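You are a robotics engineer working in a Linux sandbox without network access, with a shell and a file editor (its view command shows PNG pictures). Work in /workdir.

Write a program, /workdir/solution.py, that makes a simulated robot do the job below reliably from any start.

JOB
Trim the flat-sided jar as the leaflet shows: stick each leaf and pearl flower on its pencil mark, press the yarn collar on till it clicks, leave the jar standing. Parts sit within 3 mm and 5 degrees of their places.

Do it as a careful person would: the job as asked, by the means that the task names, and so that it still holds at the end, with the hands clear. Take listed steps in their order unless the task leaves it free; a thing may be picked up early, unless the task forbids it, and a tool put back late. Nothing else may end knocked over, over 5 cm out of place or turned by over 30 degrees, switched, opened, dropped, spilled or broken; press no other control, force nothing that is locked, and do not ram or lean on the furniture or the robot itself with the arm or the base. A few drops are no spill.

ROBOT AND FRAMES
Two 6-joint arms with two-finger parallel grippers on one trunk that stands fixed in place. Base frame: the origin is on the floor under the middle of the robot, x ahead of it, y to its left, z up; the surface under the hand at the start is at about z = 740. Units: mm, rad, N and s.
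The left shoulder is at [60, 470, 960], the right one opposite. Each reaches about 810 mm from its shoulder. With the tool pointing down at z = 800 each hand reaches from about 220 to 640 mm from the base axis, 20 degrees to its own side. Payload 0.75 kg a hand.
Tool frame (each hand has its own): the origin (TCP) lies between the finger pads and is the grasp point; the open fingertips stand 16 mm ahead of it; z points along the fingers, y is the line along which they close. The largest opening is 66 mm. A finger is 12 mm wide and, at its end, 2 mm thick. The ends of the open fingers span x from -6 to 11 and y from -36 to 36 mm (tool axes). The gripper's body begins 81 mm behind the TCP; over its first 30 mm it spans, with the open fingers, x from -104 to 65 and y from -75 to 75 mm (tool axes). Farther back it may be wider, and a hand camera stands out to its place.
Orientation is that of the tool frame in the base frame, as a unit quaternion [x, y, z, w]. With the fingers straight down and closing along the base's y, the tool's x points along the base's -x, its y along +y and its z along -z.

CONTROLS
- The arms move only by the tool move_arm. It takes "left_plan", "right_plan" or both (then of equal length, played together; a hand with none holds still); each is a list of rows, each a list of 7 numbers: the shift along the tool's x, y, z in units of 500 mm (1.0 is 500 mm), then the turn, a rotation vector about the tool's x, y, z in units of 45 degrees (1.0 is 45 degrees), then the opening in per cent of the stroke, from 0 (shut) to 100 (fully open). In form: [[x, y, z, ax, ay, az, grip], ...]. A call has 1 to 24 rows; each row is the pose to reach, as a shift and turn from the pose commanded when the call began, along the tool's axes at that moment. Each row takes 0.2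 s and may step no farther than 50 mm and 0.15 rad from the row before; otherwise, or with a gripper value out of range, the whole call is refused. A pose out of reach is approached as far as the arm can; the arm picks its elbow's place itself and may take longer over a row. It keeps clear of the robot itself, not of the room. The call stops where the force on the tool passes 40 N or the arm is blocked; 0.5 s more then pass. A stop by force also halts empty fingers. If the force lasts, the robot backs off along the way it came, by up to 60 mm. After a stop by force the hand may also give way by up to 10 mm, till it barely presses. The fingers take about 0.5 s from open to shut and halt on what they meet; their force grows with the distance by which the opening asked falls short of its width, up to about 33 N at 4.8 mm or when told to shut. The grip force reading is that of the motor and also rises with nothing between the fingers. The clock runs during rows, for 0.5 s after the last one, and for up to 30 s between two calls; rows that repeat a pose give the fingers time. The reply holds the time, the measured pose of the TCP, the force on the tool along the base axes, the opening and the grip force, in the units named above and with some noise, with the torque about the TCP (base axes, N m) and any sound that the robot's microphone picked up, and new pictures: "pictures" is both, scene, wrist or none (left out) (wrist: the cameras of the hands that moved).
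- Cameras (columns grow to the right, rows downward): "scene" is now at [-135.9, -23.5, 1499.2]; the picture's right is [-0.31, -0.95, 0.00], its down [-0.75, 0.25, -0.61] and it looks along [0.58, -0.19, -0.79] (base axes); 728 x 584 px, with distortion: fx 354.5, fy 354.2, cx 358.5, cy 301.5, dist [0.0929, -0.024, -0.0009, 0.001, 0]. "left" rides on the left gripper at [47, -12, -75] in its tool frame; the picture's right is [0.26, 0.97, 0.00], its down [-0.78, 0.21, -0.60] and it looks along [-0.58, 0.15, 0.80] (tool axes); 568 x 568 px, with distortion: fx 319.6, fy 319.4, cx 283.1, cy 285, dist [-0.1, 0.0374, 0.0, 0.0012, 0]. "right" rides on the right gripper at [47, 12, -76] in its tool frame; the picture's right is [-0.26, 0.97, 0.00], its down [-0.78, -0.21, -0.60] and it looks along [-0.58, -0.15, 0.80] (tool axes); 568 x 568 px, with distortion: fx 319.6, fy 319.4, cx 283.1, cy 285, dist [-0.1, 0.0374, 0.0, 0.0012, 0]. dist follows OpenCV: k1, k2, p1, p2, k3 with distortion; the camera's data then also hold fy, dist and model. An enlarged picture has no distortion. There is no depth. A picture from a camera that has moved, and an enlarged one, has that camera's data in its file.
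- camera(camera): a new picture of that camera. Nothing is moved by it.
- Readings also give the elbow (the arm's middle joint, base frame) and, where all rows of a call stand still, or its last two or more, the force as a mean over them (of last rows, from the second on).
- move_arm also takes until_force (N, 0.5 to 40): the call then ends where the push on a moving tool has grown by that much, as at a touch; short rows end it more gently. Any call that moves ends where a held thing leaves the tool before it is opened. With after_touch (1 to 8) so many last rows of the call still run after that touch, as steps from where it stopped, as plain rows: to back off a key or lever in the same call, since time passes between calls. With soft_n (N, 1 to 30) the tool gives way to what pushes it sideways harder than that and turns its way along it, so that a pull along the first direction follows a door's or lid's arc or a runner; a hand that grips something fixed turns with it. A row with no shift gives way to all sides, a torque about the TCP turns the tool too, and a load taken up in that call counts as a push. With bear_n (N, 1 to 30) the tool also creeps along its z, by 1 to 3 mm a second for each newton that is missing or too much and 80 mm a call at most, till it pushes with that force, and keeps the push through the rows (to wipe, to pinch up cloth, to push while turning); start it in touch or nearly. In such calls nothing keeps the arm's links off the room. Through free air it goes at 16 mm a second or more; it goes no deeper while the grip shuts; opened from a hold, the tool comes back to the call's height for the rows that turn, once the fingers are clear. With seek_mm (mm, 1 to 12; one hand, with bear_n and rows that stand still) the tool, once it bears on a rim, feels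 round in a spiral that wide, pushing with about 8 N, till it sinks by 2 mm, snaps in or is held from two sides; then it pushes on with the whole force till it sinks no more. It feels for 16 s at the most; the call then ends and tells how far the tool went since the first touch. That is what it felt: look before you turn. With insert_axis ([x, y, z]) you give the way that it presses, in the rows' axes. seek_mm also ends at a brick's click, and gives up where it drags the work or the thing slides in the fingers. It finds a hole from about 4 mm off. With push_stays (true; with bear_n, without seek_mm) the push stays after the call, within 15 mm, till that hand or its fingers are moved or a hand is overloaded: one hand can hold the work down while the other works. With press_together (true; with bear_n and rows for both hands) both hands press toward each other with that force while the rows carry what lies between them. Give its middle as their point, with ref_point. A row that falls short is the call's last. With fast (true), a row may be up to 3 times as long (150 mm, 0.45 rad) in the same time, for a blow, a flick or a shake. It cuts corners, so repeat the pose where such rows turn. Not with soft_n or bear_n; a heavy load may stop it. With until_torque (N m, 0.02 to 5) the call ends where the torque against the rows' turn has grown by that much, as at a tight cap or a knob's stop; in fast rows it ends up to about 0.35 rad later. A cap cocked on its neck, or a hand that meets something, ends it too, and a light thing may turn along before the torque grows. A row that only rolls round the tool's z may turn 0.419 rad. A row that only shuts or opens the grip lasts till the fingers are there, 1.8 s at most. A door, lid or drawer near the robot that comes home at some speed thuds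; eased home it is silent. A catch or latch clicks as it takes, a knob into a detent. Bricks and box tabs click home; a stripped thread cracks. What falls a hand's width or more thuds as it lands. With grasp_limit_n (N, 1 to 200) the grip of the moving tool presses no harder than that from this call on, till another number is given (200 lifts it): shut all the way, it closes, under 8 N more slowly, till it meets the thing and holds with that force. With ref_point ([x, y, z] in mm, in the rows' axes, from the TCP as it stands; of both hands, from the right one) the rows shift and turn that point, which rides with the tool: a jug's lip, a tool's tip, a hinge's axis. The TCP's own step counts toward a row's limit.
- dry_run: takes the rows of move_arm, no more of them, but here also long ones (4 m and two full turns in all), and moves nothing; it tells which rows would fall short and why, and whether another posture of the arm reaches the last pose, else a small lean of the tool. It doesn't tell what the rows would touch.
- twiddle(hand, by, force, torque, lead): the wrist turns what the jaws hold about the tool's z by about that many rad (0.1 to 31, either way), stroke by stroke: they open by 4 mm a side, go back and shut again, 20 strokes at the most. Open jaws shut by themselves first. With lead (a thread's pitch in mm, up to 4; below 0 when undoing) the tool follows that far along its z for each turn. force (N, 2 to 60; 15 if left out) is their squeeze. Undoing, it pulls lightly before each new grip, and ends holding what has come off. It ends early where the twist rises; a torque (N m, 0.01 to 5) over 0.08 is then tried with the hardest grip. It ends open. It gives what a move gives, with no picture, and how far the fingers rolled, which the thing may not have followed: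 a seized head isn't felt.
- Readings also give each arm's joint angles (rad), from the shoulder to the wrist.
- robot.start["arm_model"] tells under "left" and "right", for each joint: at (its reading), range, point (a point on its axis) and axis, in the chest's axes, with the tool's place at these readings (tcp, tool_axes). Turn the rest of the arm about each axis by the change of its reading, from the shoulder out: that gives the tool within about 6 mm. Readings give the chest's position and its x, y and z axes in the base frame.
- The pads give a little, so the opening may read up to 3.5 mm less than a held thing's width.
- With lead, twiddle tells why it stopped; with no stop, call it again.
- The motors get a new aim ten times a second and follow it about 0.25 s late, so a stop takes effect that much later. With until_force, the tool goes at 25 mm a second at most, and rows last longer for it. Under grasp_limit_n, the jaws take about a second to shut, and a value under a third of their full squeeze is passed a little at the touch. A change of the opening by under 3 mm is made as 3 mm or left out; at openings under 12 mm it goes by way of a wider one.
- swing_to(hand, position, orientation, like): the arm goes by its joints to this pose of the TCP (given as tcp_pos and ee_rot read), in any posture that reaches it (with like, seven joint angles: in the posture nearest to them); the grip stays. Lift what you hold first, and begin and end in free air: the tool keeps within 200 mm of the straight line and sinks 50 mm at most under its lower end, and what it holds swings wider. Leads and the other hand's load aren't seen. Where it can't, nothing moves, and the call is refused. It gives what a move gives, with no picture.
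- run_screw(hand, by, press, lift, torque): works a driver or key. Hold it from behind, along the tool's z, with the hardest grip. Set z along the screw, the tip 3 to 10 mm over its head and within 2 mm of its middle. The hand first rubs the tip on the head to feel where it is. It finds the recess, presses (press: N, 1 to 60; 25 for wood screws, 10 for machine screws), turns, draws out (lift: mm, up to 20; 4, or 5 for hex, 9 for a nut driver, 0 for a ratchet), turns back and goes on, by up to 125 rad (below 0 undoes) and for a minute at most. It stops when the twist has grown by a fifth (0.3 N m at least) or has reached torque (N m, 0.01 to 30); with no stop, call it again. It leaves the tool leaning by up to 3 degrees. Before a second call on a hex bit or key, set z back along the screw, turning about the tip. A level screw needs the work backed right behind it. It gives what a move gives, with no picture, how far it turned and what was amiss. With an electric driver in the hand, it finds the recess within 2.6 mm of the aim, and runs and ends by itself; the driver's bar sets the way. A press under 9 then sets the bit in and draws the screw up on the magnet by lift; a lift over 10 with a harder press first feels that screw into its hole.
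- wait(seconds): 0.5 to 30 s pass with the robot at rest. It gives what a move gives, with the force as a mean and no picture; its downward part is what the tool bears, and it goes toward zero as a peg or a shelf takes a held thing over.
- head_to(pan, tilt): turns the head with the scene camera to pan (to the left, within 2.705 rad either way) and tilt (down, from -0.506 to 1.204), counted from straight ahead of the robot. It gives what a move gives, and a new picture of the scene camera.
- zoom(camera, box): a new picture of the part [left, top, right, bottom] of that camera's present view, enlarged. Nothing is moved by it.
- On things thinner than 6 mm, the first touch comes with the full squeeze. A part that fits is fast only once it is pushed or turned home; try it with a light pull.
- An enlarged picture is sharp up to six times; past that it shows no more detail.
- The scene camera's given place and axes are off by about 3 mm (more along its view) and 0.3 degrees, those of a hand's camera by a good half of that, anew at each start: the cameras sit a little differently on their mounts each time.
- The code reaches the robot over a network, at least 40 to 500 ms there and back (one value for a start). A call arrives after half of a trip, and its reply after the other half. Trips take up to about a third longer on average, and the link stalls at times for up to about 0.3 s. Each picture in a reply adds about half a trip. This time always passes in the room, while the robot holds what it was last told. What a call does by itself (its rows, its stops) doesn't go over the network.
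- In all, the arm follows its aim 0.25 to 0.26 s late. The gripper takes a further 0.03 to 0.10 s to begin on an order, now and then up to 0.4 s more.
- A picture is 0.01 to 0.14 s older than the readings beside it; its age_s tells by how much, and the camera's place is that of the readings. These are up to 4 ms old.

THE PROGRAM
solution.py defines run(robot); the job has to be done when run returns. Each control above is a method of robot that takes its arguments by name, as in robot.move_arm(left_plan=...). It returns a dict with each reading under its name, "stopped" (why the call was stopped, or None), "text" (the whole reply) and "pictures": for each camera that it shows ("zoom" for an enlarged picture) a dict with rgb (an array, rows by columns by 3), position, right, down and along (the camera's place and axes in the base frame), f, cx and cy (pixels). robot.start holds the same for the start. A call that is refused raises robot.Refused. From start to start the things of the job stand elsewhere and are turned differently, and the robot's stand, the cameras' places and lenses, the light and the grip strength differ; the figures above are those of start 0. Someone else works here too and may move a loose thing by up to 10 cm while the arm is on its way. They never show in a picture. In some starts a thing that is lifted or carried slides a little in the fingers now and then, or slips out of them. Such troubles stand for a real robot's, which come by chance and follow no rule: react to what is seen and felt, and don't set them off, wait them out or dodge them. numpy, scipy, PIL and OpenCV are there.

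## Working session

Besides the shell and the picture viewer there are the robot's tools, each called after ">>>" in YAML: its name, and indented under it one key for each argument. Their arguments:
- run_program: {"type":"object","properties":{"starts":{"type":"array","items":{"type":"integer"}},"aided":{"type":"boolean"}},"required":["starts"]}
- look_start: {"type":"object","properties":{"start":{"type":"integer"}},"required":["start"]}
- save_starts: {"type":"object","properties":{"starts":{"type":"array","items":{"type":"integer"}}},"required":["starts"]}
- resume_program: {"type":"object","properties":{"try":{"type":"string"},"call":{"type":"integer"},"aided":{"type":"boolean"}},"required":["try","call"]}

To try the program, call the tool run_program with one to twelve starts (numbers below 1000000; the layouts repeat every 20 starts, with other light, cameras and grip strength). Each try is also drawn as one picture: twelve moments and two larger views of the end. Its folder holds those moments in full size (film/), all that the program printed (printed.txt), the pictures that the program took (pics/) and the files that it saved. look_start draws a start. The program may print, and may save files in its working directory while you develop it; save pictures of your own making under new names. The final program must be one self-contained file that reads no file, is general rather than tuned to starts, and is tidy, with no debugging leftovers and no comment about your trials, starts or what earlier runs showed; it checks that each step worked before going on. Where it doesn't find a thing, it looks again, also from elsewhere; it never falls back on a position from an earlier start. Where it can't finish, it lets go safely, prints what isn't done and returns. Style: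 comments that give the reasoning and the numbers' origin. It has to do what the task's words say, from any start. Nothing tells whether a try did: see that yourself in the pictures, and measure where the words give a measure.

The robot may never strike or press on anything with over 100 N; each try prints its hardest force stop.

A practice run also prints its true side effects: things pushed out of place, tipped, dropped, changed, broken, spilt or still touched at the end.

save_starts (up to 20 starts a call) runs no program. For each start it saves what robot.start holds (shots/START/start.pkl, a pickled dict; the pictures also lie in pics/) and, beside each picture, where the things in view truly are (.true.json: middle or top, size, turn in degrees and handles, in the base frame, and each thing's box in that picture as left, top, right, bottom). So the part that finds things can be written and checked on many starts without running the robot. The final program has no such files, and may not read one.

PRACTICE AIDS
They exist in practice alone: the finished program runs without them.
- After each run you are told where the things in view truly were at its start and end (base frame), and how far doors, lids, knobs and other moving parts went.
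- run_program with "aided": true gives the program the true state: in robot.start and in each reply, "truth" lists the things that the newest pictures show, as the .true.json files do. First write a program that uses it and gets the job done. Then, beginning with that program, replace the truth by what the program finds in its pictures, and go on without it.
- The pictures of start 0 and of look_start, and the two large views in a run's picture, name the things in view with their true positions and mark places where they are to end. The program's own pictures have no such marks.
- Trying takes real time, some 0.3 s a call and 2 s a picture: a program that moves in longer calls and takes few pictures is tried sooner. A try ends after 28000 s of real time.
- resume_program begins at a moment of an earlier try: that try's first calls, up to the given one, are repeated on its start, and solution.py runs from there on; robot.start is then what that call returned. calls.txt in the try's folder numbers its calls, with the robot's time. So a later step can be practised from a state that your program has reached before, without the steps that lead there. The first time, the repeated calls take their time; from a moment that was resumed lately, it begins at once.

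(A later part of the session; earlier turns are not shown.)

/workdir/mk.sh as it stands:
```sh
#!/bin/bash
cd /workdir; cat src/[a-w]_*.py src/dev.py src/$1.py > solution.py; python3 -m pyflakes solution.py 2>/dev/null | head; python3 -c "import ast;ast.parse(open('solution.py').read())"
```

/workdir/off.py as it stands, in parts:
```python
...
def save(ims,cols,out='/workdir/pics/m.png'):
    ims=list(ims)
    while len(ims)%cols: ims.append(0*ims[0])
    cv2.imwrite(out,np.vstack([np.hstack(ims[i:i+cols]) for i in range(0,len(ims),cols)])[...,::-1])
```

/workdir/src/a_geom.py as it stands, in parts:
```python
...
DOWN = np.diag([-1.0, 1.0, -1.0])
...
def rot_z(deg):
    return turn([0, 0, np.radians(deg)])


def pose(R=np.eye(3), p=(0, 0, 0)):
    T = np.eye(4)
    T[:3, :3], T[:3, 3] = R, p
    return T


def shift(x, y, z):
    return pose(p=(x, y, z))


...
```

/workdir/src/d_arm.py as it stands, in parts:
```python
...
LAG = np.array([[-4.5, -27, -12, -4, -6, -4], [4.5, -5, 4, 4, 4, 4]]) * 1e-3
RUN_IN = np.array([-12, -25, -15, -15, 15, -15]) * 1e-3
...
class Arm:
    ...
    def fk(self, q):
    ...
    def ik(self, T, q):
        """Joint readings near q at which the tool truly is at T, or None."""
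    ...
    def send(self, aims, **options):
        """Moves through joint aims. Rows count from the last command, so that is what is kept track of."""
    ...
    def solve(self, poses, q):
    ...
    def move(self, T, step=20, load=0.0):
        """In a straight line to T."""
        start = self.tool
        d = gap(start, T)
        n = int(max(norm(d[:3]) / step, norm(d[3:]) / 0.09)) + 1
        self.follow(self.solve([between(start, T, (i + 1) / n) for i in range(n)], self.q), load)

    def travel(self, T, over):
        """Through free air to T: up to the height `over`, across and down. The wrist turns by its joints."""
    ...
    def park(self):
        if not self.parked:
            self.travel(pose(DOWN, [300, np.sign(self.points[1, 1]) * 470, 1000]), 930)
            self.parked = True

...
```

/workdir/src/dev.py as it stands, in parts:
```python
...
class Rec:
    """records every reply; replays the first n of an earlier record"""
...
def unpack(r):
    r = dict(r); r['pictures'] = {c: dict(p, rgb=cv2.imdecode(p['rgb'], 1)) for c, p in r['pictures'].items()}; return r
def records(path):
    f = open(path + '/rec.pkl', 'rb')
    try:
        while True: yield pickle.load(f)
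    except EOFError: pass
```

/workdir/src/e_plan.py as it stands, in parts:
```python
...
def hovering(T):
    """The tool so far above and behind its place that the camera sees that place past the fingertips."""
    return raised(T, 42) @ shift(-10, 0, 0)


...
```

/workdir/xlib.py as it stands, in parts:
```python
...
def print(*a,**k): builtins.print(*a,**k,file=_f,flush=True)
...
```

```bash
cd /workdir; D=$(ls -d runs/*|tail -1); wc $D/dbg.txt; grep -v approach $D/dbg.txt | cut -c1-170 | head -150
```

```text
  400  5970 32902 runs/019_start0/dbg.txt
mount [ 0.4  -2.05  1.83] 1.0
mount [ 2.09 -1.85  0.01] 1.0
  jar? [ 483.23 -102.78  742.02] [(np.float64(0.98), np.float64(0.0), np.False_), (np.float64(0.98), np.float64(1.0), np.True_)]
  loose? 0 [475.26 188.89 761.52] 0.72 1.00 1.00
  loose? 1 [330.72 130.62 766.  ] 0.69 1.00 1.00
  loose? 1 [396.16 128.73 766.  ] 0.67 1.00 1.00
  loose? 1 [461.48 126.73 766.  ] 0.65 1.00 1.00
  loose? 2 [ 415.23 -332.96  766.  ] 0.56 1.00 0.09
  loose? 2 [ 489.98 -319.42  766.  ] 0.55 1.00 0.09
  loose? 2 [ 428.72 -408.01  766.  ] 0.54 1.00 0.08
  loose? 2 [ 503.55 -394.36  766.  ] 0.53 1.00 0.09
SURVEY 18 [ 428.07 -102.7   740.  ] -90.12085603282591 True [(0, [475.0, 189.0, 762.0]), (1, [331.0, 131.0, 766.0]), (1, [396.0, 129.0, 766.0]), (1, [461.0, 127.0, 766.0]
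  see 0 20 miss [ 1.45  8.98  3.05  1.18 -0.95 -0.54] sd [15.05 21.55 18.85] chi 2 share 0.83 face 1.00 swell 0.06 pearls 1.00
  see 0 22 miss [-0.16  0.22 -0.41 -0.01  0.18 -0.04] sd [1.98 1.45 2.37] chi 0 share 0.90 face 1.00 swell 0.05 pearls 1.00
  see 0 24 miss [ 0.54  0.49  0.82  0.04 -0.14  0.04] sd [1.62 1.51 1.08] chi 1 share 0.97 face 1.00 swell 0.04 pearls 1.00
CARRY 24 right [ 384.07 -105.15  861.  ] 130.60569611784177
  see 0 26 miss [-0.14 -0.11 -0.39 -0.    0.    0.01] sd [0.69 0.9  0.84] chi 0 share 0.82 face 1.00 swell 0.03 pearls 1.00
  see 0 29 miss [-0.08  1.79  0.89  0.07 -0.16  0.1 ] sd [0.97 0.91 0.92] chi 4 share 0.93 face 0.00 swell 0.03 pearls 1.00
  neck [-0.87  0.48 -3.07]
  neck [-0.07 -1.8  -2.81]
  neck [ 1.21  2.4  -1.07]
  carried [-2.7   0.9  -2.52  0.05  0.12  0.08]
  down [-1.08 -2.68 -0.37 -0.37  0.18  0.3 ] [-0.2 -1.   3.8]
  see 0 40 miss [ 0.7  -2.06  0.66  0.    0.01  0.26] sd [5.62 5.24 1.  ] chi 1 share 0.93 face 1.00 swell 0.04 pearls 1.00
TIP 40 True right
  see 0 43 miss [-0.13 -0.59 -0.48 -0.15  0.06  0.24] sd [0.92 0.75 0.74] chi 1 share 0.93 face 1.00 swell 0.07 pearls 1.00
  neck [-2.23  1.39 -1.78]
  neck [ 0.23 -1.19 -1.81]
  neck [-1.41  0.45 -1.79]
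  down [-3.78 -0.27 -1.09 -0.2  -0.07  0.26] [-2.5 -7.3  3.2]
STICK 0 51 13.3
  see 0 55 miss [-0.53  1.35 -0.09  0.5  -1.42 -1.18] sd [19.52 18.93 22.06] chi 1 share 0.86 face 1.00 swell 0.07 pearls 1.00
  see 0 57 miss [-0.47 -0.38  0.17  0.15 -0.09  0.05] sd [1.7  1.5  1.24] chi 1 share 0.90 face 1.00 swell 0.08 pearls 1.00
  see 0 59 miss [ 1.44  1.02 -0.08  0.05  0.04  0.04] sd [1.52 1.15 1.03] chi 4 share 0.91 face 1.00 swell 0.15 pearls 1.00
  see 0 61 miss [-0.23  0.02  0.21 -0.05 -0.02 -0.04] sd [0.88 1.02 1.  ] chi 0 share 0.88 face 1.00 swell 0.14 pearls 1.00
  see 1 63 miss [-20.15   2.16  17.29  -0.01  -0.12   3.  ] sd [6.54 6.55 6.06] chi 13 share 0.83 face 0.00 swell 0.11 pearls 1.00
  see 1 65 miss [10.52  0.43 -7.74  0.01  0.    0.72] sd [2.83 1.29 2.81] chi 15 share 1.00 face 0.00 swell -0.08 pearls 1.00
  took 71 8.4 [ 3.44  0.   14.6 ] [0.1 0.3 1.1]
  in hand 73 (array([ 1.78, -0.77,  0.1 , -0.02, -0.03,  1.57]), np.float64(1.0))
  see 0 73 miss [-0.44 -0.68  0.44  0.01 -0.01 -0.09] sd [0.85 0.87 0.87] chi 1 share 0.93 face 1.00 swell 0.07 pearls 1.00
  set 76 [ 2.4 -0.3  6.1]
  see 1 79 miss [-0.89  1.49 -0.88 -0.01  0.01 -1.86] sd [3.72 2.59 0.9 ] chi 1 share 0.98 face 0.00 swell -0.10 pearls 1.00
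  see 0 79 miss [-0.3  -0.21  0.27 -0.01 -0.01 -0.09] sd [0.75 0.67 0.79] chi 0 share 0.97 face 1.00 swell 0.01 pearls 1.00
 OFF 0 [ 1.74 -0.65 -0.09] -1.8520846263818334
  took 85 0.0 [ 7.93  0.   19.64] [-1.1  4.9  8. ]
  LOST 0.0 85
TROUBLE 85 the left hand has not got what it should hold
  jar? [366.06 -89.94 792.23] [(np.float64(0.93), np.float64(0.93), np.True_), (np.float64(0.92), np.float64(0.0), np.False_)]
  loose? 0 [474.11 188.83 761.49] 0.71 1.00 1.00
  loose? 1 [394.83 128.98 766.  ] 0.67 1.00 1.00
  loose? 1 [460.24 126.71 766.  ] 0.65 1.00 1.00
  loose? 2 [ 415.23 -332.95  766.  ] 0.56 1.00 0.09
  loose? 2 [ 489.97 -319.44  766.  ] 0.55 1.00 0.09
  loose? 2 [ 428.7  -407.98  766.  ] 0.55 1.00 0.08
  loose? 2 [ 503.56 -394.37  766.  ] 0.53 1.00 0.09
  loose? 1 [296.04 -42.92 790.  ] 0.64 1.00 1.00
SURVEY 92 [362.27 -90.21 790.  ] 42.03542656091391 True [(0, [474.0, 189.0, 761.0]), (1, [395.0, 129.0, 766.0]), (1, [460.0, 127.0, 766.0]), (2, [415.0, -333.0, 766.0]), 
STICK 0 92 151.2
  see 0 94 miss [3.74 3.43 0.26 0.02 0.   0.23] sd [6.28 6.16 0.94] chi 1 share 0.86 face 0.86 swell 0.02 pearls 1.00
  see 1 96 miss [ -2.53   8.89   4.16  -0.03  -0.01 -10.55] sd [6.25 6.13 2.16] chi 6 share 1.00 face 0.00 swell 0.08 pearls 1.00
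  see 1 98 miss [ 2.1  -4.04 -2.75 -0.01 -0.    4.56] sd [1.31 1.69 1.77] chi 26 share 1.00 face 0.00 swell -0.10 pearls 1.00
  took 101 8.4 [ 2.77  0.   17.51] [ 1.8 -0.8 11.5]
  in hand 103 (array([ 0.48, -0.18, -0.44,  0.02,  0.04,  1.66]), np.float64(1.0))
  see 0 103 miss [-0.75 -1.52  0.08  0.03  0.01  0.15] sd [0.95 0.84 0.85] chi 6 share 0.93 face 1.00 swell 0.06 pearls 1.00
  set 107 [-2.1  3.3  0.9]
  see 1 110 miss [-2.09  0.41 -1.19 -0.    0.01  0.77] sd [2.59 2.23 0.83] chi 1 share 1.00 face 0.00 swell -0.15 pearls 1.00
  see 0 110 miss [-0.21 -0.64 -0.09 -0.02  0.01  0.08] sd [0.81 0.68 0.8 ] chi 1 share 0.95 face 1.00 swell 0.02 pearls 1.00
 OFF 0 [ 2.47  0.62 -0.16] 0.788989948459077
  took 116 8.8 [ 1.12  0.   15.86] [0.2 2.6 5.9]
  in hand 118 (array([-0.33, -0.33, -0.19, -0.  ,  0.01,  0.98]), np.float64(1.0))
  see 0 118 miss [-0.66 -1.57  0.17 -0.04 -0.02 -0.1 ] sd [0.76 0.64 0.77] chi 7 share 0.86 face 1.00 swell 0.05 pearls 1.00
  set 122 [ 0.4 -1.6  2.1]
  see 1 125 miss [ 1.14  1.18 -1.05 -0.    0.01  0.19] sd [2.42 2.18 0.81] chi 1 share 1.00 face 0.00 swell -0.14 pearls 1.00
  see 0 125 miss [-0.44 -1.22 -0.04 -0.04  0.   -0.07] sd [0.73 0.62 0.76] chi 5 share 0.97 face 1.00 swell 0.02 pearls 1.00
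 OFF 0 [-0.18 -1.52 -0.04] 0.17686199278171857
  pressed 129 16.2 [ 0.07 -0.08 -1.2 ] 
  see 1 131 miss [ 0.21  0.31 -0.99 -0.    0.    0.04] sd [0.92 0.72 0.8 ] chi 0 share 1.00 face 0.00 swell -0.14 pearls 1.00
  see 0 131 miss [-0.45 -0.68  0.01  0.02  0.03 -0.07] sd [0.72 0.61 0.75] chi 2 share 0.92 face 1.00 swell 0.03 pearls 1.00
 OFF 0 [-0.18 -1.5  -0.05] 0.22766609724854595
STICK 1 131 214.8
  see 1 133 miss [-17.62  -0.39  17.22  -0.01  -0.05   0.95] sd [6.09 6.12 6.04] chi 11 share 0.83 face 0.00 swell 0.12 pearls 1.00
  see 1 135 miss [ 9.16  1.   -7.99  0.01  0.    1.1 ] sd [2.77 1.09 2.7 ] chi 12 share 1.00 face 0.00 swell -0.09 pearls 1.00
  took 140 8.4 [ 3.71  0.   16.37] [ 1.8 -1.7  2.7]
  in hand 142 (array([ 0.43, -0.81, -0.01, -0.02, -0.01,  1.55]), np.float64(1.0))
  see 0 142 miss [-0.27 -0.49  0.12 -0.05 -0.05 -0.27] sd [0.71 0.6  0.74] chi 1 share 0.86 face 1.00 swell -0.07 pearls 1.00
  set 143 [ 1.1 -1.1  2.1]
  see 1 146 miss [-0.41  0.49 -1.16  0.    0.   -1.31] sd [2.31 2.16 0.79] chi 0 share 1.00 face 0.00 swell -0.15 pearls 1.00
  see 0 146 miss [-0.37 -0.58  0.1  -0.09 -0.07 -0.3 ] sd [0.7  0.6  0.74] chi 2 share 0.87 face 1.00 swell -0.07 pearls 1.00
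 OFF 1 [ 0.94 -0.13 -0.12] -1.264019747124251
  pressed 151 16.2 [-0.19  0.31 -1.06] 
  see 1 153 miss [ 0.1   0.25 -1.08  0.    0.   -0.03] sd [0.9  0.76 0.78] chi 0 share 1.00 face 0.00 swell -0.15 pearls 1.00
  see 0 153 miss [-0.4  -0.14  0.38 -0.07 -0.06 -0.22] sd [0.7  0.59 0.73] chi 1 share 0.90 face 1.00 swell -0.05 pearls 1.00
 OFF 1 [ 0.94 -0.11 -0.24] -1.300857019410114
STICK 2 153 251.1
  see 1 155 miss [-13.57   9.54  13.35   0.03  -0.05   4.78] sd [6.09 6.09 6.05] chi 9 share 0.96 face 0.00 swell 0.12 pearls 1.00
  see 1 157 miss [ 5.85 -4.03 -6.38  0.01  0.   -3.05] sd [2.14 1.71 2.56] chi 13 share 1.00 face 0.00 swell -0.07 pearls 1.00
  took 160 8.4 [ 4.37  0.   17.04] [ 0.7 -0.3  2. ]
  in hand 162 (array([ 0.31, -1.47,  0.01, -0.02, -0.  ,  1.92]), np.float64(1.0))
  see 0 162 miss [-0.39  0.09 -0.27 -0.03 -0.08 -0.45] sd [0.71 0.6  0.73] chi 2 share 0.81 face 0.98 swell -0.07 pearls 1.00
  set 166 [-2.6  4.3  2.8]
  see 1 169 miss [-0.24  2.87 -1.14  0.01  0.01 -0.74] sd [2.26 2.15 0.78] chi 2 share 1.00 face 0.00 swell -0.13 pearls 1.00
  see 0 169 miss [-0.17  0.33  0.11 -0.04 -0.05 -0.15] sd [0.7  0.59 0.73] chi 1 share 0.86 face 0.97 swell -0.08 pearls 1.00
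 OFF 2 [ 2.9  -0.54 -0.38] -0.7518941321713939
  took 172 9.1 [ 3.73  0.   17.05] [-0.4 -0.9  6.1]
  in hand 174 (array([ 0.01, -1.09, -0.11,  0.  ,  0.  ,  1.41]), np.float64(1.0))
  see 0 174 miss [-0.46  0.09 -0.25 -0.02 -0.06 -0.44] sd [0.69 0.59 0.73] chi 1 share 0.77 face 0.98 swell -0.05 pearls 1.00
  set 178 [-2.7  4.6  0. ]
  see 1 181 miss [-0.23  2.08 -1.15  0.01  0.01 -1.18] sd [2.23 2.14 0.77] chi 1 share 1.00 face 0.00 swell -0.13 pearls 1.00
  see 0 181 miss [-0.31  0.21  0.25 -0.04 -0.04 -0.13] sd [0.69 0.59 0.72] chi 0 share 0.83 face 0.97 swell -0.07 pearls 1.00
 OFF 2 [ 2.3  -0.4  -0.43] -1.1803283821126047
  took 184 8.8 [ 3.55  0.   16.54] [-3.   5.6  1.3]
  in hand 186 (array([-0.28, -0.58, -0.16,  0.  ,  0.01,  1.58]), np.float64(1.0))
  see 0 186 miss [-0.38  0.19 -0.21 -0.02 -0.06 -0.28] sd [0.68 0.58 0.72] chi 1 share 0.77 face 0.96 swell -0.08 pearls 1.00
  set 188 [ 0.3 -0.6  1. ]
  see 1 191 miss [ 0.99  0.55 -1.05  0.01  0.   -1.57] sd [2.21 2.13 0.77] chi 1 share 1.00 face 0.00 swell -0.13 pearls 1.00
  see 0 191 miss [-0.06  0.16  0.12 -0.05 -0.05 -0.05] sd [0.68 0.58 0.72] chi 0 share 0.86 face 0.97 swell -0.08 pearls 1.00
 OFF 2 [ 0.59 -0.86 -0.33] -1.5594517964797354
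  pressed 195 16.9 [ 0.19 -0.87 -0.66] 
  see 1 197 miss [-0.15  0.48 -1.01  0.01  0.   -0.04] sd [0.87 0.79 0.77] chi 1 share 1.00 face 0.00 swell -0.13 pearls 1.00
  see 0 197 miss [-0.2   0.63 -0.38 -0.08 -0.1   0.36] sd [0.68 0.58 0.72] chi 2 share 0.98 face 0.92 swell -0.10 pearls 1.00
 OFF 2 [ 0.7  -0.88 -0.1 ] -1.6014032401189584
STICK 3 197 89.1
  see 0 200 miss [-1.21  0.68 -0.56 -0.23  0.08  0.11] sd [6.61 6.34 0.83] chi 1 share 0.99 face 0.95 swell -0.07 pearls 1.00
  see 2 202 miss [-4.94 10.57  1.36  0.01 -0.01 -0.18] sd [6.18 6.35 6.03] chi 3 share 0.77 face 0.00 swell 0.02 pearls 0.07
  see 2 204 miss [-1.36 -1.55 -0.44 -0.    0.    0.05] sd [1.56 2.53 2.68] chi 2 share 0.94 face 0.00 swell -0.00 pearls 0.10
  took 207 14.3 [ 2.58  0.   17.69] [ 1.7 -0.1  5. ]
  in hand 209 (array([-0.28,  0.68,  0.06, -0.01, -0.  , -8.51]), np.float64(0.77))
  see 0 209 miss [ 1.27 -0.44 -0.66 -0.01  0.07 -0.1 ] sd [0.86 0.91 0.75] chi 4 share 1.00 face 0.95 swell 0.01 pearls 1.00
  set 212 [ 0.2 -0.8  0.8]
  see 2 215 miss [-0.16 -0.86 -0.24  0.   -0.    8.05] sd [2.97 2.58 0.73] chi 2 share 1.00 face 0.00 swell -0.04 pearls 0.09
  see 0 215 miss [ 0.36 -0.29 -0.57  0.01 -0.   -0.01] sd [0.73 0.74 0.71] chi 1 share 1.00 face 0.98 swell 0.14 pearls 1.00
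 OFF 3 [-0.68  0.54 -0.07] 3.959547611707409
  took 219 14.3 [ 3.45  0.   15.94] [ 0.6 -0.1 10.4]
  in hand 221 (array([-0.58, -3.51,  0.13,  0.24,  0.09, 20.88]), np.float64(0.83))
  see 0 221 miss [-0.02 -0.47 -0.21 -0.01  0.04 -0.12] sd [0.68 0.67 0.69] chi 1 share 1.00 face 0.92 swell 0.04 pearls 1.00
  set 223 [1.6 1.1 4.2]
  see 2 226 miss [  1.23   3.42  -0.19   0.    -0.   -18.19] sd [2.49 2.32 0.72] chi 11 share 1.00 face 0.00 swell -0.04 pearls 0.10
  see 0 226 miss [-0.44 -0.15 -0.31 -0.02  0.01 -0.01] sd [0.66 0.65 0.67] chi 1 share 1.00 face 0.98 swell -0.01 pearls 1.00
 OFF 3 [ 1.25 -3.33  0.3 ] -8.518091357123865
  took 229 14.3 [ 3.61  0.   16.43] [-0.7 -1.   2.3]
  in hand 231 (array([-0.86, -4.14,  0.13,  0.  ,  0.07,  9.72]), np.float64(0.78))
  see 0 231 miss [-0.03 -0.16 -0.07 -0.    0.04 -0.16] sd [0.64 0.64 0.66] chi 1 share 1.00 face 0.93 swell 0.04 pearls 1.00
  set 234 [0.3 0.  1.5]
  see 2 237 miss [  2.11   3.29  -0.23   0.    -0.   -18.19] sd [2.35 2.25 0.71] chi 11 share 1.00 face 0.00 swell -0.04 pearls 0.09
  see 0 237 miss [-0.46 -0.33 -0.18 -0.03  0.02 -0.12] sd [0.63 0.62 0.65] chi 2 share 1.00 face 0.95 swell 0.01 pearls 1.00
 OFF 3 [ 0.81 -4.16  0.37] -8.495032057315576
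  took 240 14.3 [ 4.05  0.   15.76] [0.3 0.  3.5]
  in hand 242 (array([-1.08, -4.17,  0.08,  0.09,  0.04,  8.57]), np.float64(0.83))
  see 0 242 miss [ 0.05 -0.32  0.02 -0.01  0.04 -0.13] sd [0.62 0.62 0.65] chi 1 share 1.00 face 0.91 swell 0.04 pearls 1.00
  set 243 [0.8 1.  1.6]
```

View /workdir/runs/019_start0/film.png

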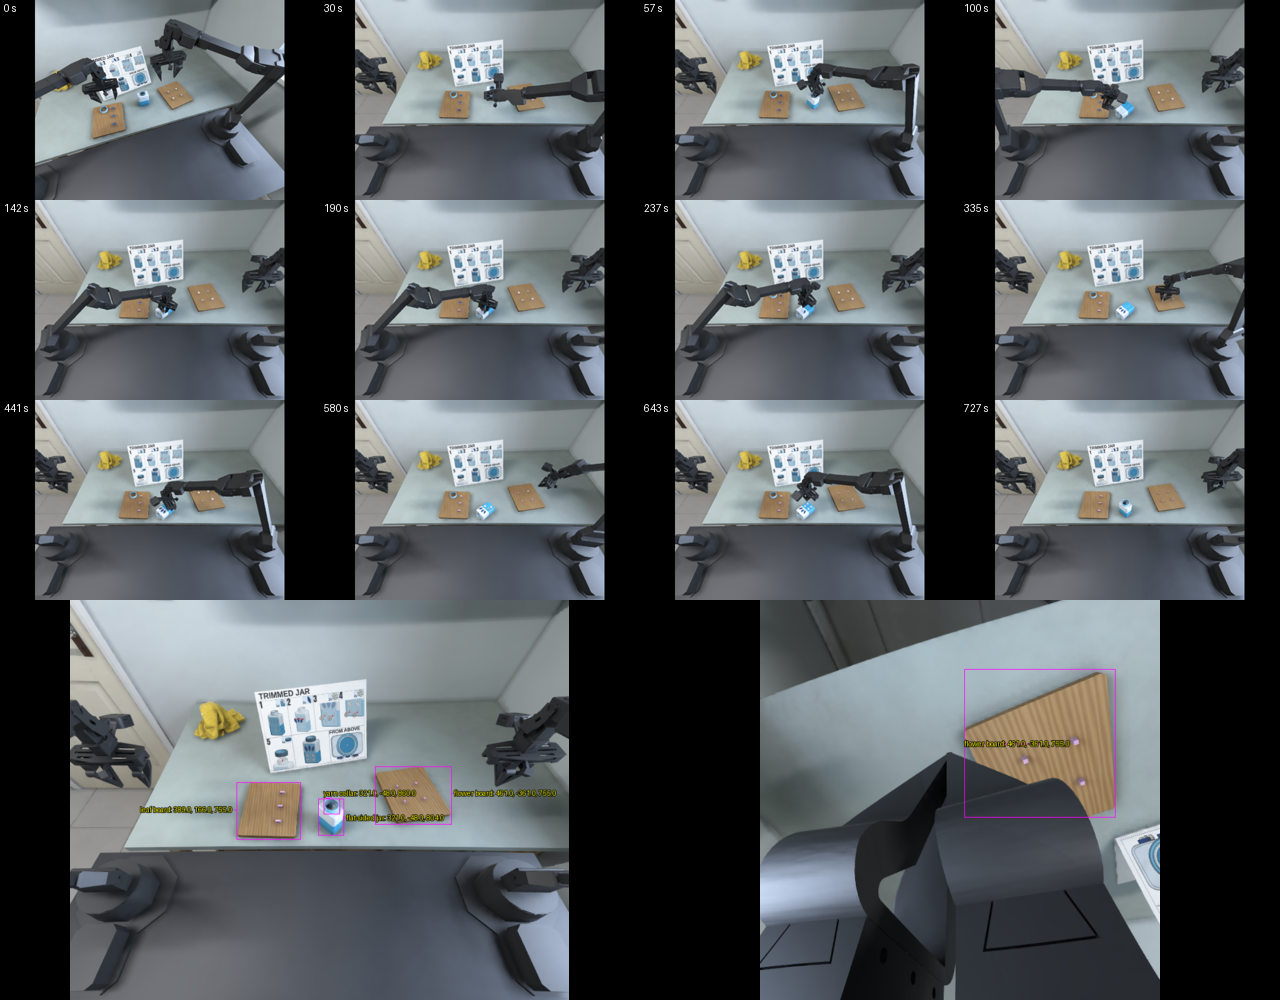

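```bash
cd /workdir; D=$(ls -d runs/*|tail -1); grep -v -e approach -e 'see 0' -e 'loose?' $D/dbg.txt | sed -e 's/np.float64//g; s/array//g; s/face 0.00 //; s/  */ /g' | cut -c1-130 | awk '/ set 243/{f=1} f' 
```

```text
 set 243 [0.8 1. 1.6]
 see 2 246 miss [ 1.92 3.33 -0.25 0. -0. -18.12] sd [2.28 2.21 0.7 ] chi 11 share 0.96 swell -0.05 pearls 0.09
 OFF 3 [ 0.98 -3.6 0.26] -8.463988566086408
TROUBLE 246 a part will not lie on its mark
 jar? [363.82 -91.78 792.9 ] [((0.93), (0.87), np.True_), ((0.93), (0.0), np.False_)]
SURVEY 254 [360.48 -92.08 790. ] 42.23085363532922 True [(0, [472.0, 189.0, 761.0]), (2, [429.0, -408.0, 766.0]), (2, [490.0, -319
STICK 3 254 396.3
 see 2 258 miss [-3.44 0.71 0.61 0.01 -0.01 -0.9 ] sd [6.09 6.09 2.12] chi 0 share 0.79 swell 0.03 pearls 0.10
 see 2 260 miss [-0.01 1.13 -1.41 -0. -0. 0.1 ] sd [1.35 1.61 1.77] chi 1 share 0.98 swell -0.05 pearls 0.12
 took 263 14.3 [ 3.64 0. 16.43] [-0.5 -2.8 8.3]
 in hand 265 (([ 0.27, 0.04, -0.07, -0.04, -0.01, -8.47]), (0.9))
 set 268 [0.6 0.5 1.8]
 see 2 271 miss [-1.51 -0.45 -0.25 0.01 -0. 7.29] sd [2.24 2.19 0.7 ] chi 2 share 1.00 swell -0.05 pearls 0.09
 OFF 3 [0.61 1.21 0.2 ] 3.6056257479734586
 took 274 14.3 [ 3.62 0. 16.86] [-0.3 -1.7 6.2]
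 in hand 276 (([-0.24, -4.01, 0.23, 0.11, 0.16, 18.59]), (0.72))
 set 277 [0.4 1.5 1.4]
 see 2 280 miss [ 1.82 3.27 -0.13 0.01 -0. -15.14] sd [2.21 2.17 0.69] chi 8 share 1.00 swell -0.03 pearls 0.09
 OFF 3 [ 0.97 -3.84 0.04] -7.237698091031191
 took 283 14.3 [ 2.79 0. 17.55] [ 0.3 -1.2 2. ]
 in hand 285 None
 set 288 [0.6 0.4 2.1]
 see 2 291 miss [ 0.31 -0.86 -0.27 0. -0. -6.93] sd [2.19 2.16 0.69] chi 1 share 1.00 swell -0.06 pearls 0.11
 OFF 3 [-0.9 0.3 0.18] -3.4890467435890717
 took 294 14.3 [ 3.57 0. 15.99] [ 0.7 -0.2 4. ]
 in hand 296 (([ -0.33, 0.36, -0.1 , -0.08, -0. , -11.02]), (0.86))
 set 298 [ 0.7 -0.9 3.8]
 see 2 301 miss [ 0.1 -0.04 -0.24 0. -0. 6.51] sd [2.18 2.16 0.69] chi 1 share 1.00 swell -0.05 pearls 0.09
 OFF 3 [-0.18 -0.09 0.2 ] 3.2253292148689185
 pressed 305 17.9 [ 0.26 -0.57 -0.01] 
 see 2 307 miss [-0.14 0.03 -0.21 0. -0. 4.8 ] sd [0.77 0.83 0.68] chi 1 share 1.00 swell -0.05 pearls 0.10
 OFF 3 [-0.17 -0.11 0.01] 4.835681308651896
STICK 4 307 477.3
 see 2 309 miss [-8.53 6.35 4.32 0.01 -0. -0.53] sd [6.07 6.06 6.03] chi 4 share 0.96 swell 0.02 pearls 0.10
 see 2 311 miss [-0.28 -0.38 -0.93 -0. -0. -0.01] sd [1.48 2.38 2.56] chi 0 share 0.96 swell -0.02 pearls 0.10
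 took 314 14.3 [ 4.73 0. 17.24] [1.1 0.5 3.8]
 in hand 317 None
 set 318 [ 0.3 -0.1 1.4]
 see 2 321 miss [-1.07 1.02 -0.14 0.01 -0. -0.06] sd [2.18 2.14 0.72] chi 0 share 1.00 swell -0.03 pearls 0.08
 OFF 4 [1.33 0.16 0.08] -0.040747867618071004
 pressed 325 16.9 [-0.51 -1.49 -0.01] 
 see 2 327 miss [-0.29 -0.11 -0.27 0.01 -0. -0.07] sd [0.79 0.83 0.71] chi 0 share 1.00 swell -0.05 pearls 0.08
 OFF 4 [ 1.26 0.16 -0.01] -0.056528877312954084
STICK 5 327 510.9
 see 2 329 miss [-8.92 7.59 5.08 0.01 0. -0.14] sd [6.07 6.04 6.03] chi 4 share 0.92 swell 0.03 pearls 0.09
 see 2 331 miss [-0.1 -0.5 -1.28 -0. -0. -0.52] sd [1.74 2.17 2.59] chi 0 share 0.96 swell -0.02 pearls 0.08
 took 335 14.3 [ 3.58 0. 16.57] [ 0.1 0.7 -0.3]
 in hand 338 (([-0.97, -3.28, 0.09, 0.03, 0.01, 16.31]), (0.91))
 set 339 [0.6 0.2 3.7]
 see 2 342 miss [ 2.1 3.31 -0.14 0. -0. -16.72] sd [2.15 2.14 0.68] chi 10 share 1.00 swell -0.03 pearls 0.10
 OFF 5 [ 0.7 -3.7 0.3] -7.924202528153664
 took 345 14.3 [ 4.25 0. 15.86] [1.6 1.4 6.1]
 in hand 347 (([-0.82, -2.38, 0.02, 0.06, -0.07, 15.11]), (0.77))
 set 349 [ 0.4 -1.7 7. ]
 see 2 352 miss [ 2.05 1.71 -0.17 -0. -0. -23.47] sd [2.15 2.13 0.68] chi 15 share 1.00 swell -0.04 pearls 0.09
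 OFF 5 [-0.29 -2.84 0.63] -10.46825629857605
 took 356 14.3 [ 4.46 0. 16.27] [0. 2.2 5.2]
 in hand 358 (([ 0.03, -0.81, -0.04, 0.01, -0.04, -12.28]), (1.0))
 set 360 [0.4 1.9 1.8]
 see 2 363 miss [ 0.36 -0.39 -0.2 0. -0. 1.77] sd [2.14 2.14 0.68] chi 0 share 1.00 swell -0.04 pearls 0.08
 OFF 5 [-0.59 0.3 0.08] 0.7806370873431172
 pressed 367 18.3 [0.21 1.02 0.17] 
 see 2 369 miss [-0.01 -0.25 -0.25 0. -0. 2.33] sd [0.76 0.82 0.67] chi 0 share 1.00 swell -0.05 pearls 0.09
 OFF 5 [-0.64 0.28 0.26] 1.5726133364144375
STICK 6 369 575.4
 see 2 371 miss [-9.44 7.01 5.29 0. -0.02 -1.47] sd [6.06 6.05 6.03] chi 4 share 0.81 swell 0.04 pearls 0.10
 see 2 373 miss [-0.21 -0.15 -1.15 -0. 0. 0.17] sd [1.73 2.2 2.61] chi 0 share 0.92 swell -0.02 pearls 0.09
 took 377 14.3 [ 4.25 0. 15.95] [0.6 0.2 1.2]
 in hand 379 (([ 0.37, -0.07, 0.05, -0.01, 0.04, -7.84]), (0.9))
 set 381 [1.1 0. 1.3]
 see 2 384 miss [ 0.37 -0.84 -0.17 0.01 -0. 6.18] sd [2.14 2.13 0.71] chi 1 share 1.00 swell -0.03 pearls 0.06
 OFF 6 [-0.89 0.34 -0.06] 3.0981640439161007
 took 388 14.3 [ 3.19 0. 16.21] [0.8 0.1 6.5]
 in hand 390 (([-0.16, -1.94, 0.04, 0.14, 0.11, 24.32]), (0.87))
 set 392 [-2. -3.3 4.9]
 see 2 395 miss [ 1.37 1.4 -0.11 0. -0. -19.36] sd [2.14 2.12 0.71] chi 10 share 0.98 swell -0.02 pearls 0.10
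 OFF 6 [-0.4 -1.83 0.38] -8.956995586740549
 took 398 14.7 [ 3.08 0. 15.97] [-0.1 -1.9 5.7]
 in hand 400 (([ -0.02, -0.57, -0.01, -0.04, -0.14, -12.54]), (1.0))
 set 403 [1.2 0.4 5.5]
 see 2 406 miss [-0.27 0.39 -0.2 -0. -0. 1.45] sd [2.13 2.12 0.71] chi 0 share 1.00 swell -0.04 pearls 0.08
 OFF 6 [ 0.47 0.3 -0.01] 0.7763152961579599
 pressed 411 16.4 [-0.18 -0.97 -0. ] 
 see 2 413 miss [-0.39 -0.04 -0.18 0. -0. 1.98] sd [0.78 0.83 0.7 ] chi 0 share 1.00 swell -0.04 pearls 0.08
 OFF 6 [ 0.65 0.38 -0.03] 1.4512053919408139
TIP 413 False right
 neck [-4.57 3.07 11.75]
 neck [-3.65 1.66 11.16]
 neck [-3.55 1.57 11.06]
TROUBLE 421 the right arm was stopped: stopped in row 14 (right hand): the held thing left the tool; the commanded pose is now the
 jar? [339.27 -67.61 745.02] [((0.99), (0.0), np.False_), ((1.0), (0.05), np.True_)]
SURVEY 427 [336.56 -67.95 740. ] 45.08997691546674 True [(0, [472.0, 189.0, 761.0])]
COLLAR 427 316.7
 collar 433 [465.55 189.87 767.11] [ 0.01 -0. 1. ] 1.0
 collar 435 [466.02 189.47 766.43] [-0. 0. 1.] 1.0
 over collar [-0.18 0.36 0.55] 0.9864864864864865
 took 442 49.3 [ 3.77 0. 14.2 ] [-0.1 0.5 4.8]
 in hand 445 (([-1.16, 0.61, 1.12, -0.16, 1. , -7.73]), (0.97))
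 on neck [-0.6 0.59 1.07] [ 1. -2.4 9.8] 
 push 12 21.9 [-0.1 0.66 -0.02] snap
TROUBLE 454 a pose is out of the left arm's reach
TROUBLE 454 the way leads out of the left arm's reach
END 7 456 726.5 [-0.53 0.46 -0.84 1.23 0.61 0.91] [-0.63 -0.49 0.66 1.07 0.21 -1.79]
```

```bash
cd /workdir; D=$(ls -d runs/*|tail -1); grep -e approach -e took -e ' set ' -e pressed $D/dbg.txt | sed -e 's/np.float64//g; s/array//g; s/  */ /g' | cut -c1-100 | head -60; grep -c approach $D/dbg.txt; cat mm.py; python3 - <<'E'
from off import *
for i,(n,k,r) in enumerate(records('runs/019_start0')):
    if r and r['pictures'] and (i in (63,65,73,79,209,221,338,415,416,417,418,419,420)): print(i,n,k if n!='move_arm' else '')
E
```

```text
 approach [-0.1 0.76 2.52] [-0.07 -0.16 -0.09] [ 3. -9. 3. 4. -4. 3.]
 approach [ 5.52 -0.21 5.88] [-0.66 -0.67 0.21] [ 3.1 -4.2 -0. 5.2 -4.4 3.3]
 approach [-3.64 0.51 -2.5 ] [0.22 0.2 0.11] [ 7.9 0.6 2. 6.8 -3.7 5.3]
 approach [-1.6 0.06 -1.9 ] [0.16 0.26 0.07] [ 4.5 -0.3 -2.8 6.4 -0.9 0.9]
 took 71 8.4 [ 3.44 0. 14.6 ] [0.1 0.3 1.1]
 approach [ 2.88 2.06 -0.85] [0.15 0.05 0.07] [ 3.3 -2.7 -3.2 5. -1.1 -0.1]
 approach [-1.63 -1.17 -0.83] [-0.01 0. -0.5 ] [ 6.9 -3.2 -4. 5.2 -1.4 2.8]
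 approach [-0.04 0.85 -0.74] [0.06 0.08 0.22] [ 4.9 -4.9 -2.5 5.1 -1.2 6. ]
 set 76 [ 2.4 -0.3 6.1]
 approach [-0.68 -1.33 0.69] [-0.16 -0.03 -0.14] [ 5.4 -4.2 -5.5 4.6 0.1 4.4]
 approach [7.39 1.94 3.36] [-0.11 -0.31 0.24] [ 4.3 -4.6 -3.2 4.1 -0.1 4.9]
 approach [-4.04 -1.32 -0.71] [ 0. 0.06 -0.03] [ 9.1 -3.8 1.6 6.6 -3.8 8.9]
 approach [6.16 2.29 3.18] [-0.08 -0.25 0.53] [ 4.8 -3.2 -1. 6. -2.1 5.1]
 took 85 0.0 [ 7.93 0. 19.64] [-1.1 4.9 8. ]
 approach [-1.08 -0.39 1.01] [-0.23 0.07 -0.33] [ 9.6 -0.5 0.4 8.1 -4.3 5.2]
 took 101 8.4 [ 2.77 0. 17.51] [ 1.8 -0.8 11.5]
 approach [-3.06 -1.57 -2.77] [-0. 0.09 0. ] [ 9. 2.4 -3.2 6.3 -1.7 8.5]
 approach [-1.61 0.52 -3.08] [ 0.43 0.16 -0.1 ] [ 5.7 -0.6 -3.1 5.5 0.8 5.3]
 approach [-2.34 1.37 -2.39] [ 0.35 0.26 -0.12] [ 4.2 -4.4 -2. 5.8 -1.2 4.8]
 approach [-1.46 -0.2 -1.88] [0.15 0.17 0.09] [ 3. -4.1 -6.8 4.8 -0.4 5.1]
 set 107 [-2.1 3.3 0.9]
 approach [6.79 1.41 3.34] [-0.35 -0.45 0.32] [ 1.8 -6.5 -6.1 3.8 -1. 3.2]
 approach [-1.48 -0.5 -0.8 ] [-0.05 0.07 -0.03] [ 6.6 -3.4 -5.2 6.6 0.4 5.3]
 approach [4.2 1.61 3.39] [-0.2 0.02 0.32] [ 5.3 -3.5 -6.8 5.7 2.1 4.6]
 approach [-3.23 -1.26 -0.64] [-0.04 0.04 -0.29] [10.1 0.1 -6.8 4.5 0.3 6.7]
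 took 116 8.8 [ 1.12 0. 15.86] [0.2 2.6 5.9]
 approach [ 0.45 1.73 -1.21] [0.36 0.05 0.13] [ 6.6 0.4 -8.6 3.9 2.1 6.4]
 approach [-0.28 0.82 -1.18] [ 0.09 -0.17 -0.27] [ 7.4 -0.1 -10.2 5. 0.6 5.5]
 approach [-2. -0.9 -1.19] [ 0.25 0.35 -0.07] [ 6.9 1.4 -15. 7.1 4.4 7.2]
 approach [-1.58 -1.92 1.15] [-0.27 -0.1 0.07] [ 5.3 -3.4 -10.2 4.8 -0.4 6.9]
 set 122 [ 0.4 -1.6 2.1]
 approach [-0.09 -0.65 -0.23] [-0.14 -0.08 -0.12] [ 3. -2.7 -9.2 4.6 0.8 4. ]
 pressed 129 16.2 [ 0.07 -0.08 -1.2 ] 
 approach [ 2.48 -1.1 0.54] [ 0.11 -0.08 0.35] [ 2.6 -2.8 -9.4 4.7 2.8 4.8]
 approach [ 1.46 -1.45 1.53] [-0.36 -0.01 -0.04] [ 3.3 -6.5 -4.6 6.4 -2. 0.8]
 approach [-0.58 -0.16 -0.12] [-0.11 -0.08 0.16] [ 4.4 -6.6 -0.6 3.3 -3. 4.1]
 took 140 8.4 [ 3.71 0. 16.37] [ 1.8 -1.7 2.7]
 approach [-0.06 -0.57 0.15] [-0.08 -0.18 -0.31] [ 3.8 -5.5 -3.1 3. -0.3 2.1]
 set 143 [ 1.1 -1.1 2.1]
 approach [ 0.61 2.35 -1.57] [ 0.3 0.16 -0.04] [ 3. -5.3 -3.2 4.3 1.2 4.1]
 approach [ 0.2 -0.62 0.95] [-0.07 -0.16 -0.16] [ 4.8 -4.8 -7.4 4.2 1.4 6.4]
 pressed 151 16.2 [-0.19 0.31 -1.06] 
 approach [ 0.08 -0.84 0.55] [-0.13 0.19 0.48] [ 4.3 -4.6 -5.9 5.4 1. 7.2]
 took 160 8.4 [ 4.37 0. 17.04] [ 0.7 -0.3 2. ]
 approach [-1.51 -0.21 -0.85] [ 0.05 -0.03 -0.19] [ 4.5 -5.7 -2.6 2.8 -1.9 3.6]
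 approach [-1.21 -0.12 0.06] [-0.02 -0.13 -0.09] [ 2.8 -5.3 -5.1 3.3 -0.1 3.7]
 approach [ 1.91 -0.28 1.18] [-0.08 0.15 0.1 ] [ 1.2 -3.2 -8.9 4.5 2.5 2.7]
 approach [-0.44 1.24 -1.45] [ 0.21 -0.16 0.23] [ 3.5 -5.4 -4.1 2.6 -2. 4.5]
 set 166 [-2.6 4.3 2.8]
 approach [ 0.44 -0.02 0.57] [-0.23 -0.01 -0.09] [ 2.8 -4.2 -8.9 5.3 1. 0.6]
 took 172 9.1 [ 3.73 0. 17.05] [-0.4 -0.9 6.1]
 approach [ 0.23 -0.63 1.7 ] [-0.01 -0.05 -0.05] [ 3.6 -2.5 -11.2 4.1 3.7 2.7]
 approach [-1.51 1.66 -1.46] [0.08 0.4 0.07] [ 3.3 -2.5 -7.5 4.6 0.4 2.8]
 approach [-0.27 -0.62 -1.61] [ 0.32 0.03 -0.13] [ 3.9 -0.4 -12.3 1.1 2.7 3.8]
 approach [-0.36 1.22 -0.59] [ 0.09 -0.11 0.05] [ 2.9 -5.2 -7.5 2.6 -2. 3.7]
 set 178 [-2.7 4.6 0. ]
 approach [0.22 0.01 0.04] [ 0.01 0.08 -0.06] [ 2.6 -2.7 -12.3 4.1 1.3 2.4]
 took 184 8.8 [ 3.55 0. 16.54] [-3. 5.6 1.3]
 approach [ 0.97 -0.18 1.54] [-0.28 -0.02 -0.03] [ 3.1 -3.4 -10.9 3.4 0.1 3.8]
 approach [ 0.22 -0.04 -1.06] [0.01 0.03 0.11] [ 4.3 -1.4 -11.6 2.2 1.4 5.6]
107
# python3 mm.py OUT SIZE COLS dir:i,j,k ...   (montage of recorded pictures, by picture index)
from off import *
out,size,cols=sys.argv[1],int(sys.argv[2]),int(sys.argv[3]); ims=[]
for a in sys.argv[4:]:
    d,w=a.split(':'); P=[r for n,k,r in records(glob.glob(f'runs/{d}*')[0]) if r and r['pictures'] and n!='start']
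    for i in w.split(','):
        p=list(unpack(P[int(i)])['pictures'].values())[0]['rgb']; ims.append(cv2.resize(p,(size,size),interpolation=cv2.INTER_AREA))
while len(ims)%cols: ims.append(0*ims[0])
cv2.imwrite(out,np.vstack([np.hstack(ims[i:i+cols]) for i in range(0,len(ims),cols)])[...,::-1])
63 zoom {'camera': 'left', 'box': [215, 101, 352, 238]}
65 zoom {'camera': 'left', 'box': [228, 103, 351, 226]}
73 zoom {'camera': 'left', 'box': [176, 64, 406, 294]}
79 zoom {'camera': 'left', 'box': [190, 60, 375, 245]}
209 zoom {'camera': 'right', 'box': [154, 63, 364, 274]}
221 zoom {'camera': 'right', 'box': [156, 64, 367, 275]}
338 zoom {'camera': 'right', 'box': [154, 57, 370, 273]}
416 zoom {'camera': 'right', 'box': [0, 0, 566, 566]}
```

```bash
cd /workdir; cat > mc.py <<'E'
# python3 mc.py SIZE COLS dir:i,j,k[:crop]   (montage of recorded pictures, by CALL number) -> pics/m.png
from off import *
size,cols=int(sys.argv[1]),int(sys.argv[2]); ims=[]
for a in sys.argv[3:]:
    d,w,*c=a.split(':'); w=[int(i) for i in w.split(',')]; P={i:r for i,(n,k,r) in enumerate(records(glob.glob(f'runs/{d}*')[0])) if i in w}
    for i in w:
        p=list(unpack(P[i])['pictures'].values())[0]['rgb']
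        if c:
            x,y,s=[float(v) for v in c[0].split(',')]; H,W=p.shape[:2]; p=p[int(max(y-s/2,0)*H):int((y+s/2)*H),int(max(x-s/2,0)*W):int((x+s/2)*W)]
        im=cv2.resize(p,(size,size),interpolation=cv2.INTER_AREA); cv2.putText(im,str(i),(3,14),0,.5,(255,255,0),1); ims.append(im)
save(ims,cols)
E
python3 mc.py 380 4 019:63,65,73,79,209,221,338,416
cat > src/x7.py <<'E'
def run(robot):
    robot = Rec(robot); rng = np.random.default_rng(0); out = []
    arms = [Arm(robot, 'left'), Arm(robot, 'right')]
    for a in arms: a.park()
    for a, p, yaw in ((arms[0], (340, -30, 900), -30), (arms[1], (350, -70, 900), 40)):
        T0 = pose(rot_z(yaw) @ DOWN, p)
        a.travel(hovering(T0), 940)
        for i in range(12):
            for v in range(4):
                T = shift(*rng.normal(0, 8, 2), 0) @ T0
                a.move(hovering(T))
                q = a.ik(T, a.q); aim = q + a.bias
                up = np.linalg.solve(a.fk(q)[1], [0, 0, 7, 0, 0, 0])
                run_in = RUN_IN * [1, 0.4, 1, 1, 0.7, 1]
                far = run_in - 0.7 * (LAG[1] - LAG[0]) * (RUN_IN < 0)
                mid = None
                if v == 0:
                    before = aim + RUN_IN - 0.7 * (LAG[1] - LAG[0]) * (RUN_IN < 0)
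                    a.send([before, before, aim + 0.6 * RUN_IN, aim + 0.25 * RUN_IN, aim])
                elif v == 1:
                    a.send([aim + up + far] * 2 + [aim + up + 0.5 * run_in, aim + up, aim + up, aim + up / 2, aim])
                elif v == 2:
                    a.send([aim + 2 * up + far] * 2 + [aim + 2 * up + 0.5 * run_in, aim + 2 * up, aim + up, aim + up / 3, aim])
                else:
                    a.send([aim + up + far] * 2 + [aim + up + 0.6 * run_in, aim + up + 0.25 * run_in, aim + up])
                    mid = a.q - q - up
                    a.send([aim + up / 2, aim])
                out.append((a.name, v, a.q - q, a.fk(q)[1], mid))
        a.park()
    pickle.dump(out, open('out.pkl', 'wb'))
E
./mk.sh x7
```

```text
(no output)
```

View /workdir/pics/m.png

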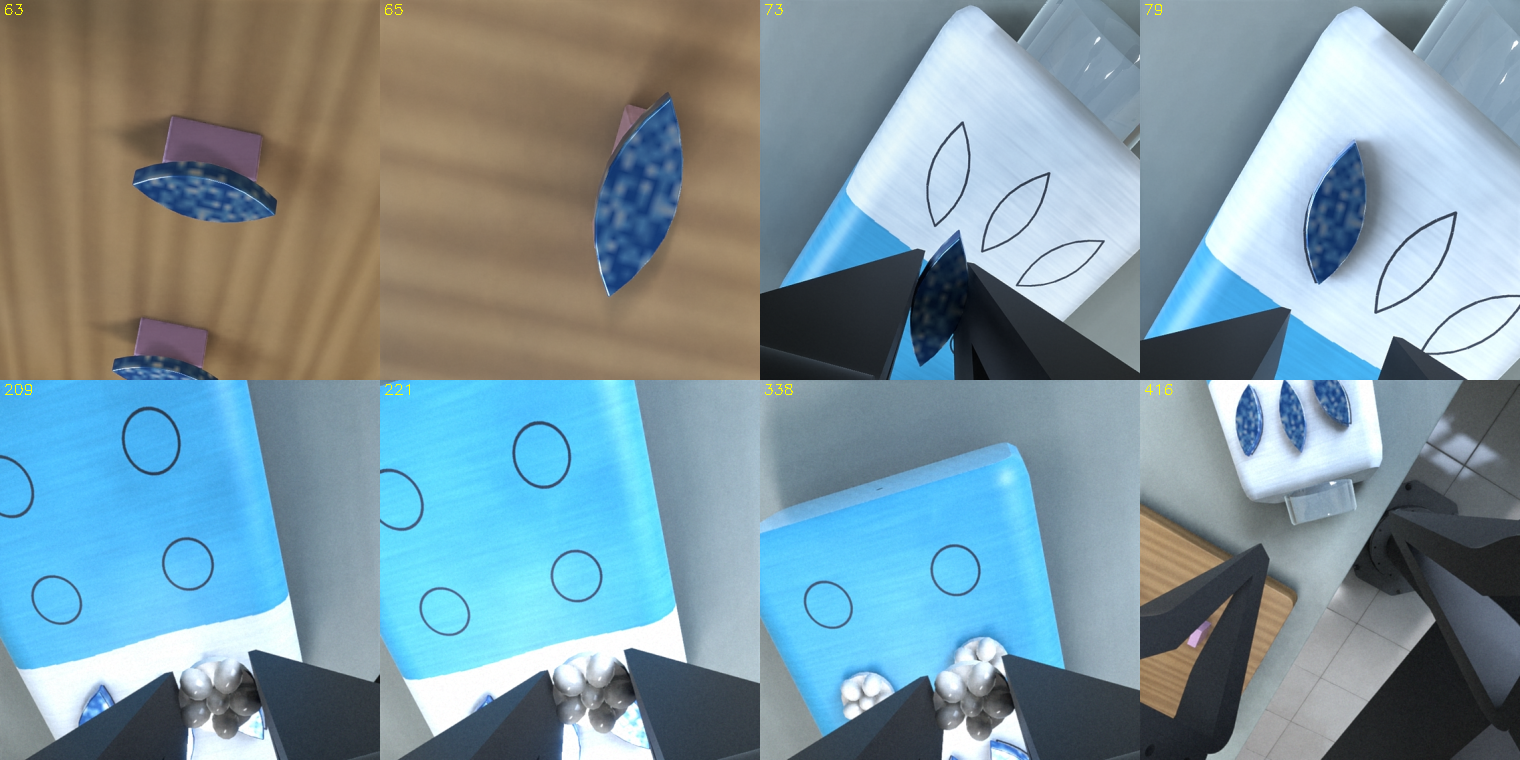

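>>> run_program:
  starts: [0]

```text
start 0: the program crashed; ended at 7 s after 4 calls; force stops 0; side effects: none; picture: runs/020_start0/film.png
truly, at the start (base frame, mm): flat-sided jar middle [455.0, -100.0, 804.0], turned -90.0 degrees; glitter leaf middle [326.0, 132.0, 772.0], turned -92.0 degrees; glitter leaf middle [391.0, 130.0, 772.0], turned -92.0 degrees; glitter leaf middle [456.0, 128.0, 772.0], turned -92.0 degrees; large pearl flower middle [409.0, -325.0, 773.0], turned -80.0 degrees; large pearl flower middle [423.0, -399.0, 773.0], turned -63.0 degrees; large pearl flower middle [483.0, -312.0, 773.0], turned -46.0 degrees; large pearl flower middle [497.0, -386.0, 773.0], turned -29.0 degrees; yarn collar middle [468.0, 189.0, 766.0], turned -77.0 degrees; leaf board middle [392.0, 165.0, 755.0], turned -92.0 degrees; jar leaflet middle [710.0, 5.0, 873.0], turned -78.0 degrees; flower board middle [462.0, -362.0, 755.0], turned -80.0 degrees
truly, at the end (base frame, mm): flat-sided jar middle [455.0, -100.0, 804.0], turned -90.0 degrees; glitter leaf middle [326.0, 132.0, 772.0], turned -92.0 degrees; glitter leaf middle [391.0, 130.0, 772.0], turned -92.0 degrees; glitter leaf middle [456.0, 128.0, 772.0], turned -92.0 degrees; large pearl flower middle [409.0, -325.0, 773.0], turned -80.0 degrees; large pearl flower middle [423.0, -399.0, 773.0], turned -63.0 degrees; large pearl flower middle [483.0, -312.0, 773.0], turned -46.0 degrees; large pearl flower middle [497.0, -386.0, 773.0], turned -29.0 degrees; yarn collar middle [468.0, 189.0, 766.0], turned -77.0 degrees; flower board middle [462.0, -362.0, 755.0], turned -80.0 degrees; leaf board middle [392.0, 165.0, 755.0], turned -92.0 degrees
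Traceback (most recent call last):
  File "solution.py", line 1665, in run
    a.travel(hovering(T0), 940)
    ~~~~~~~~^^^^^^^^^^^^^^^^^^^
  File "solution.py", line 721, in travel
    raise Trouble(f"a pose is out of the {self.name} arm's reach")
<run_path>.Trouble: a pose is out of the left arm's reach
```

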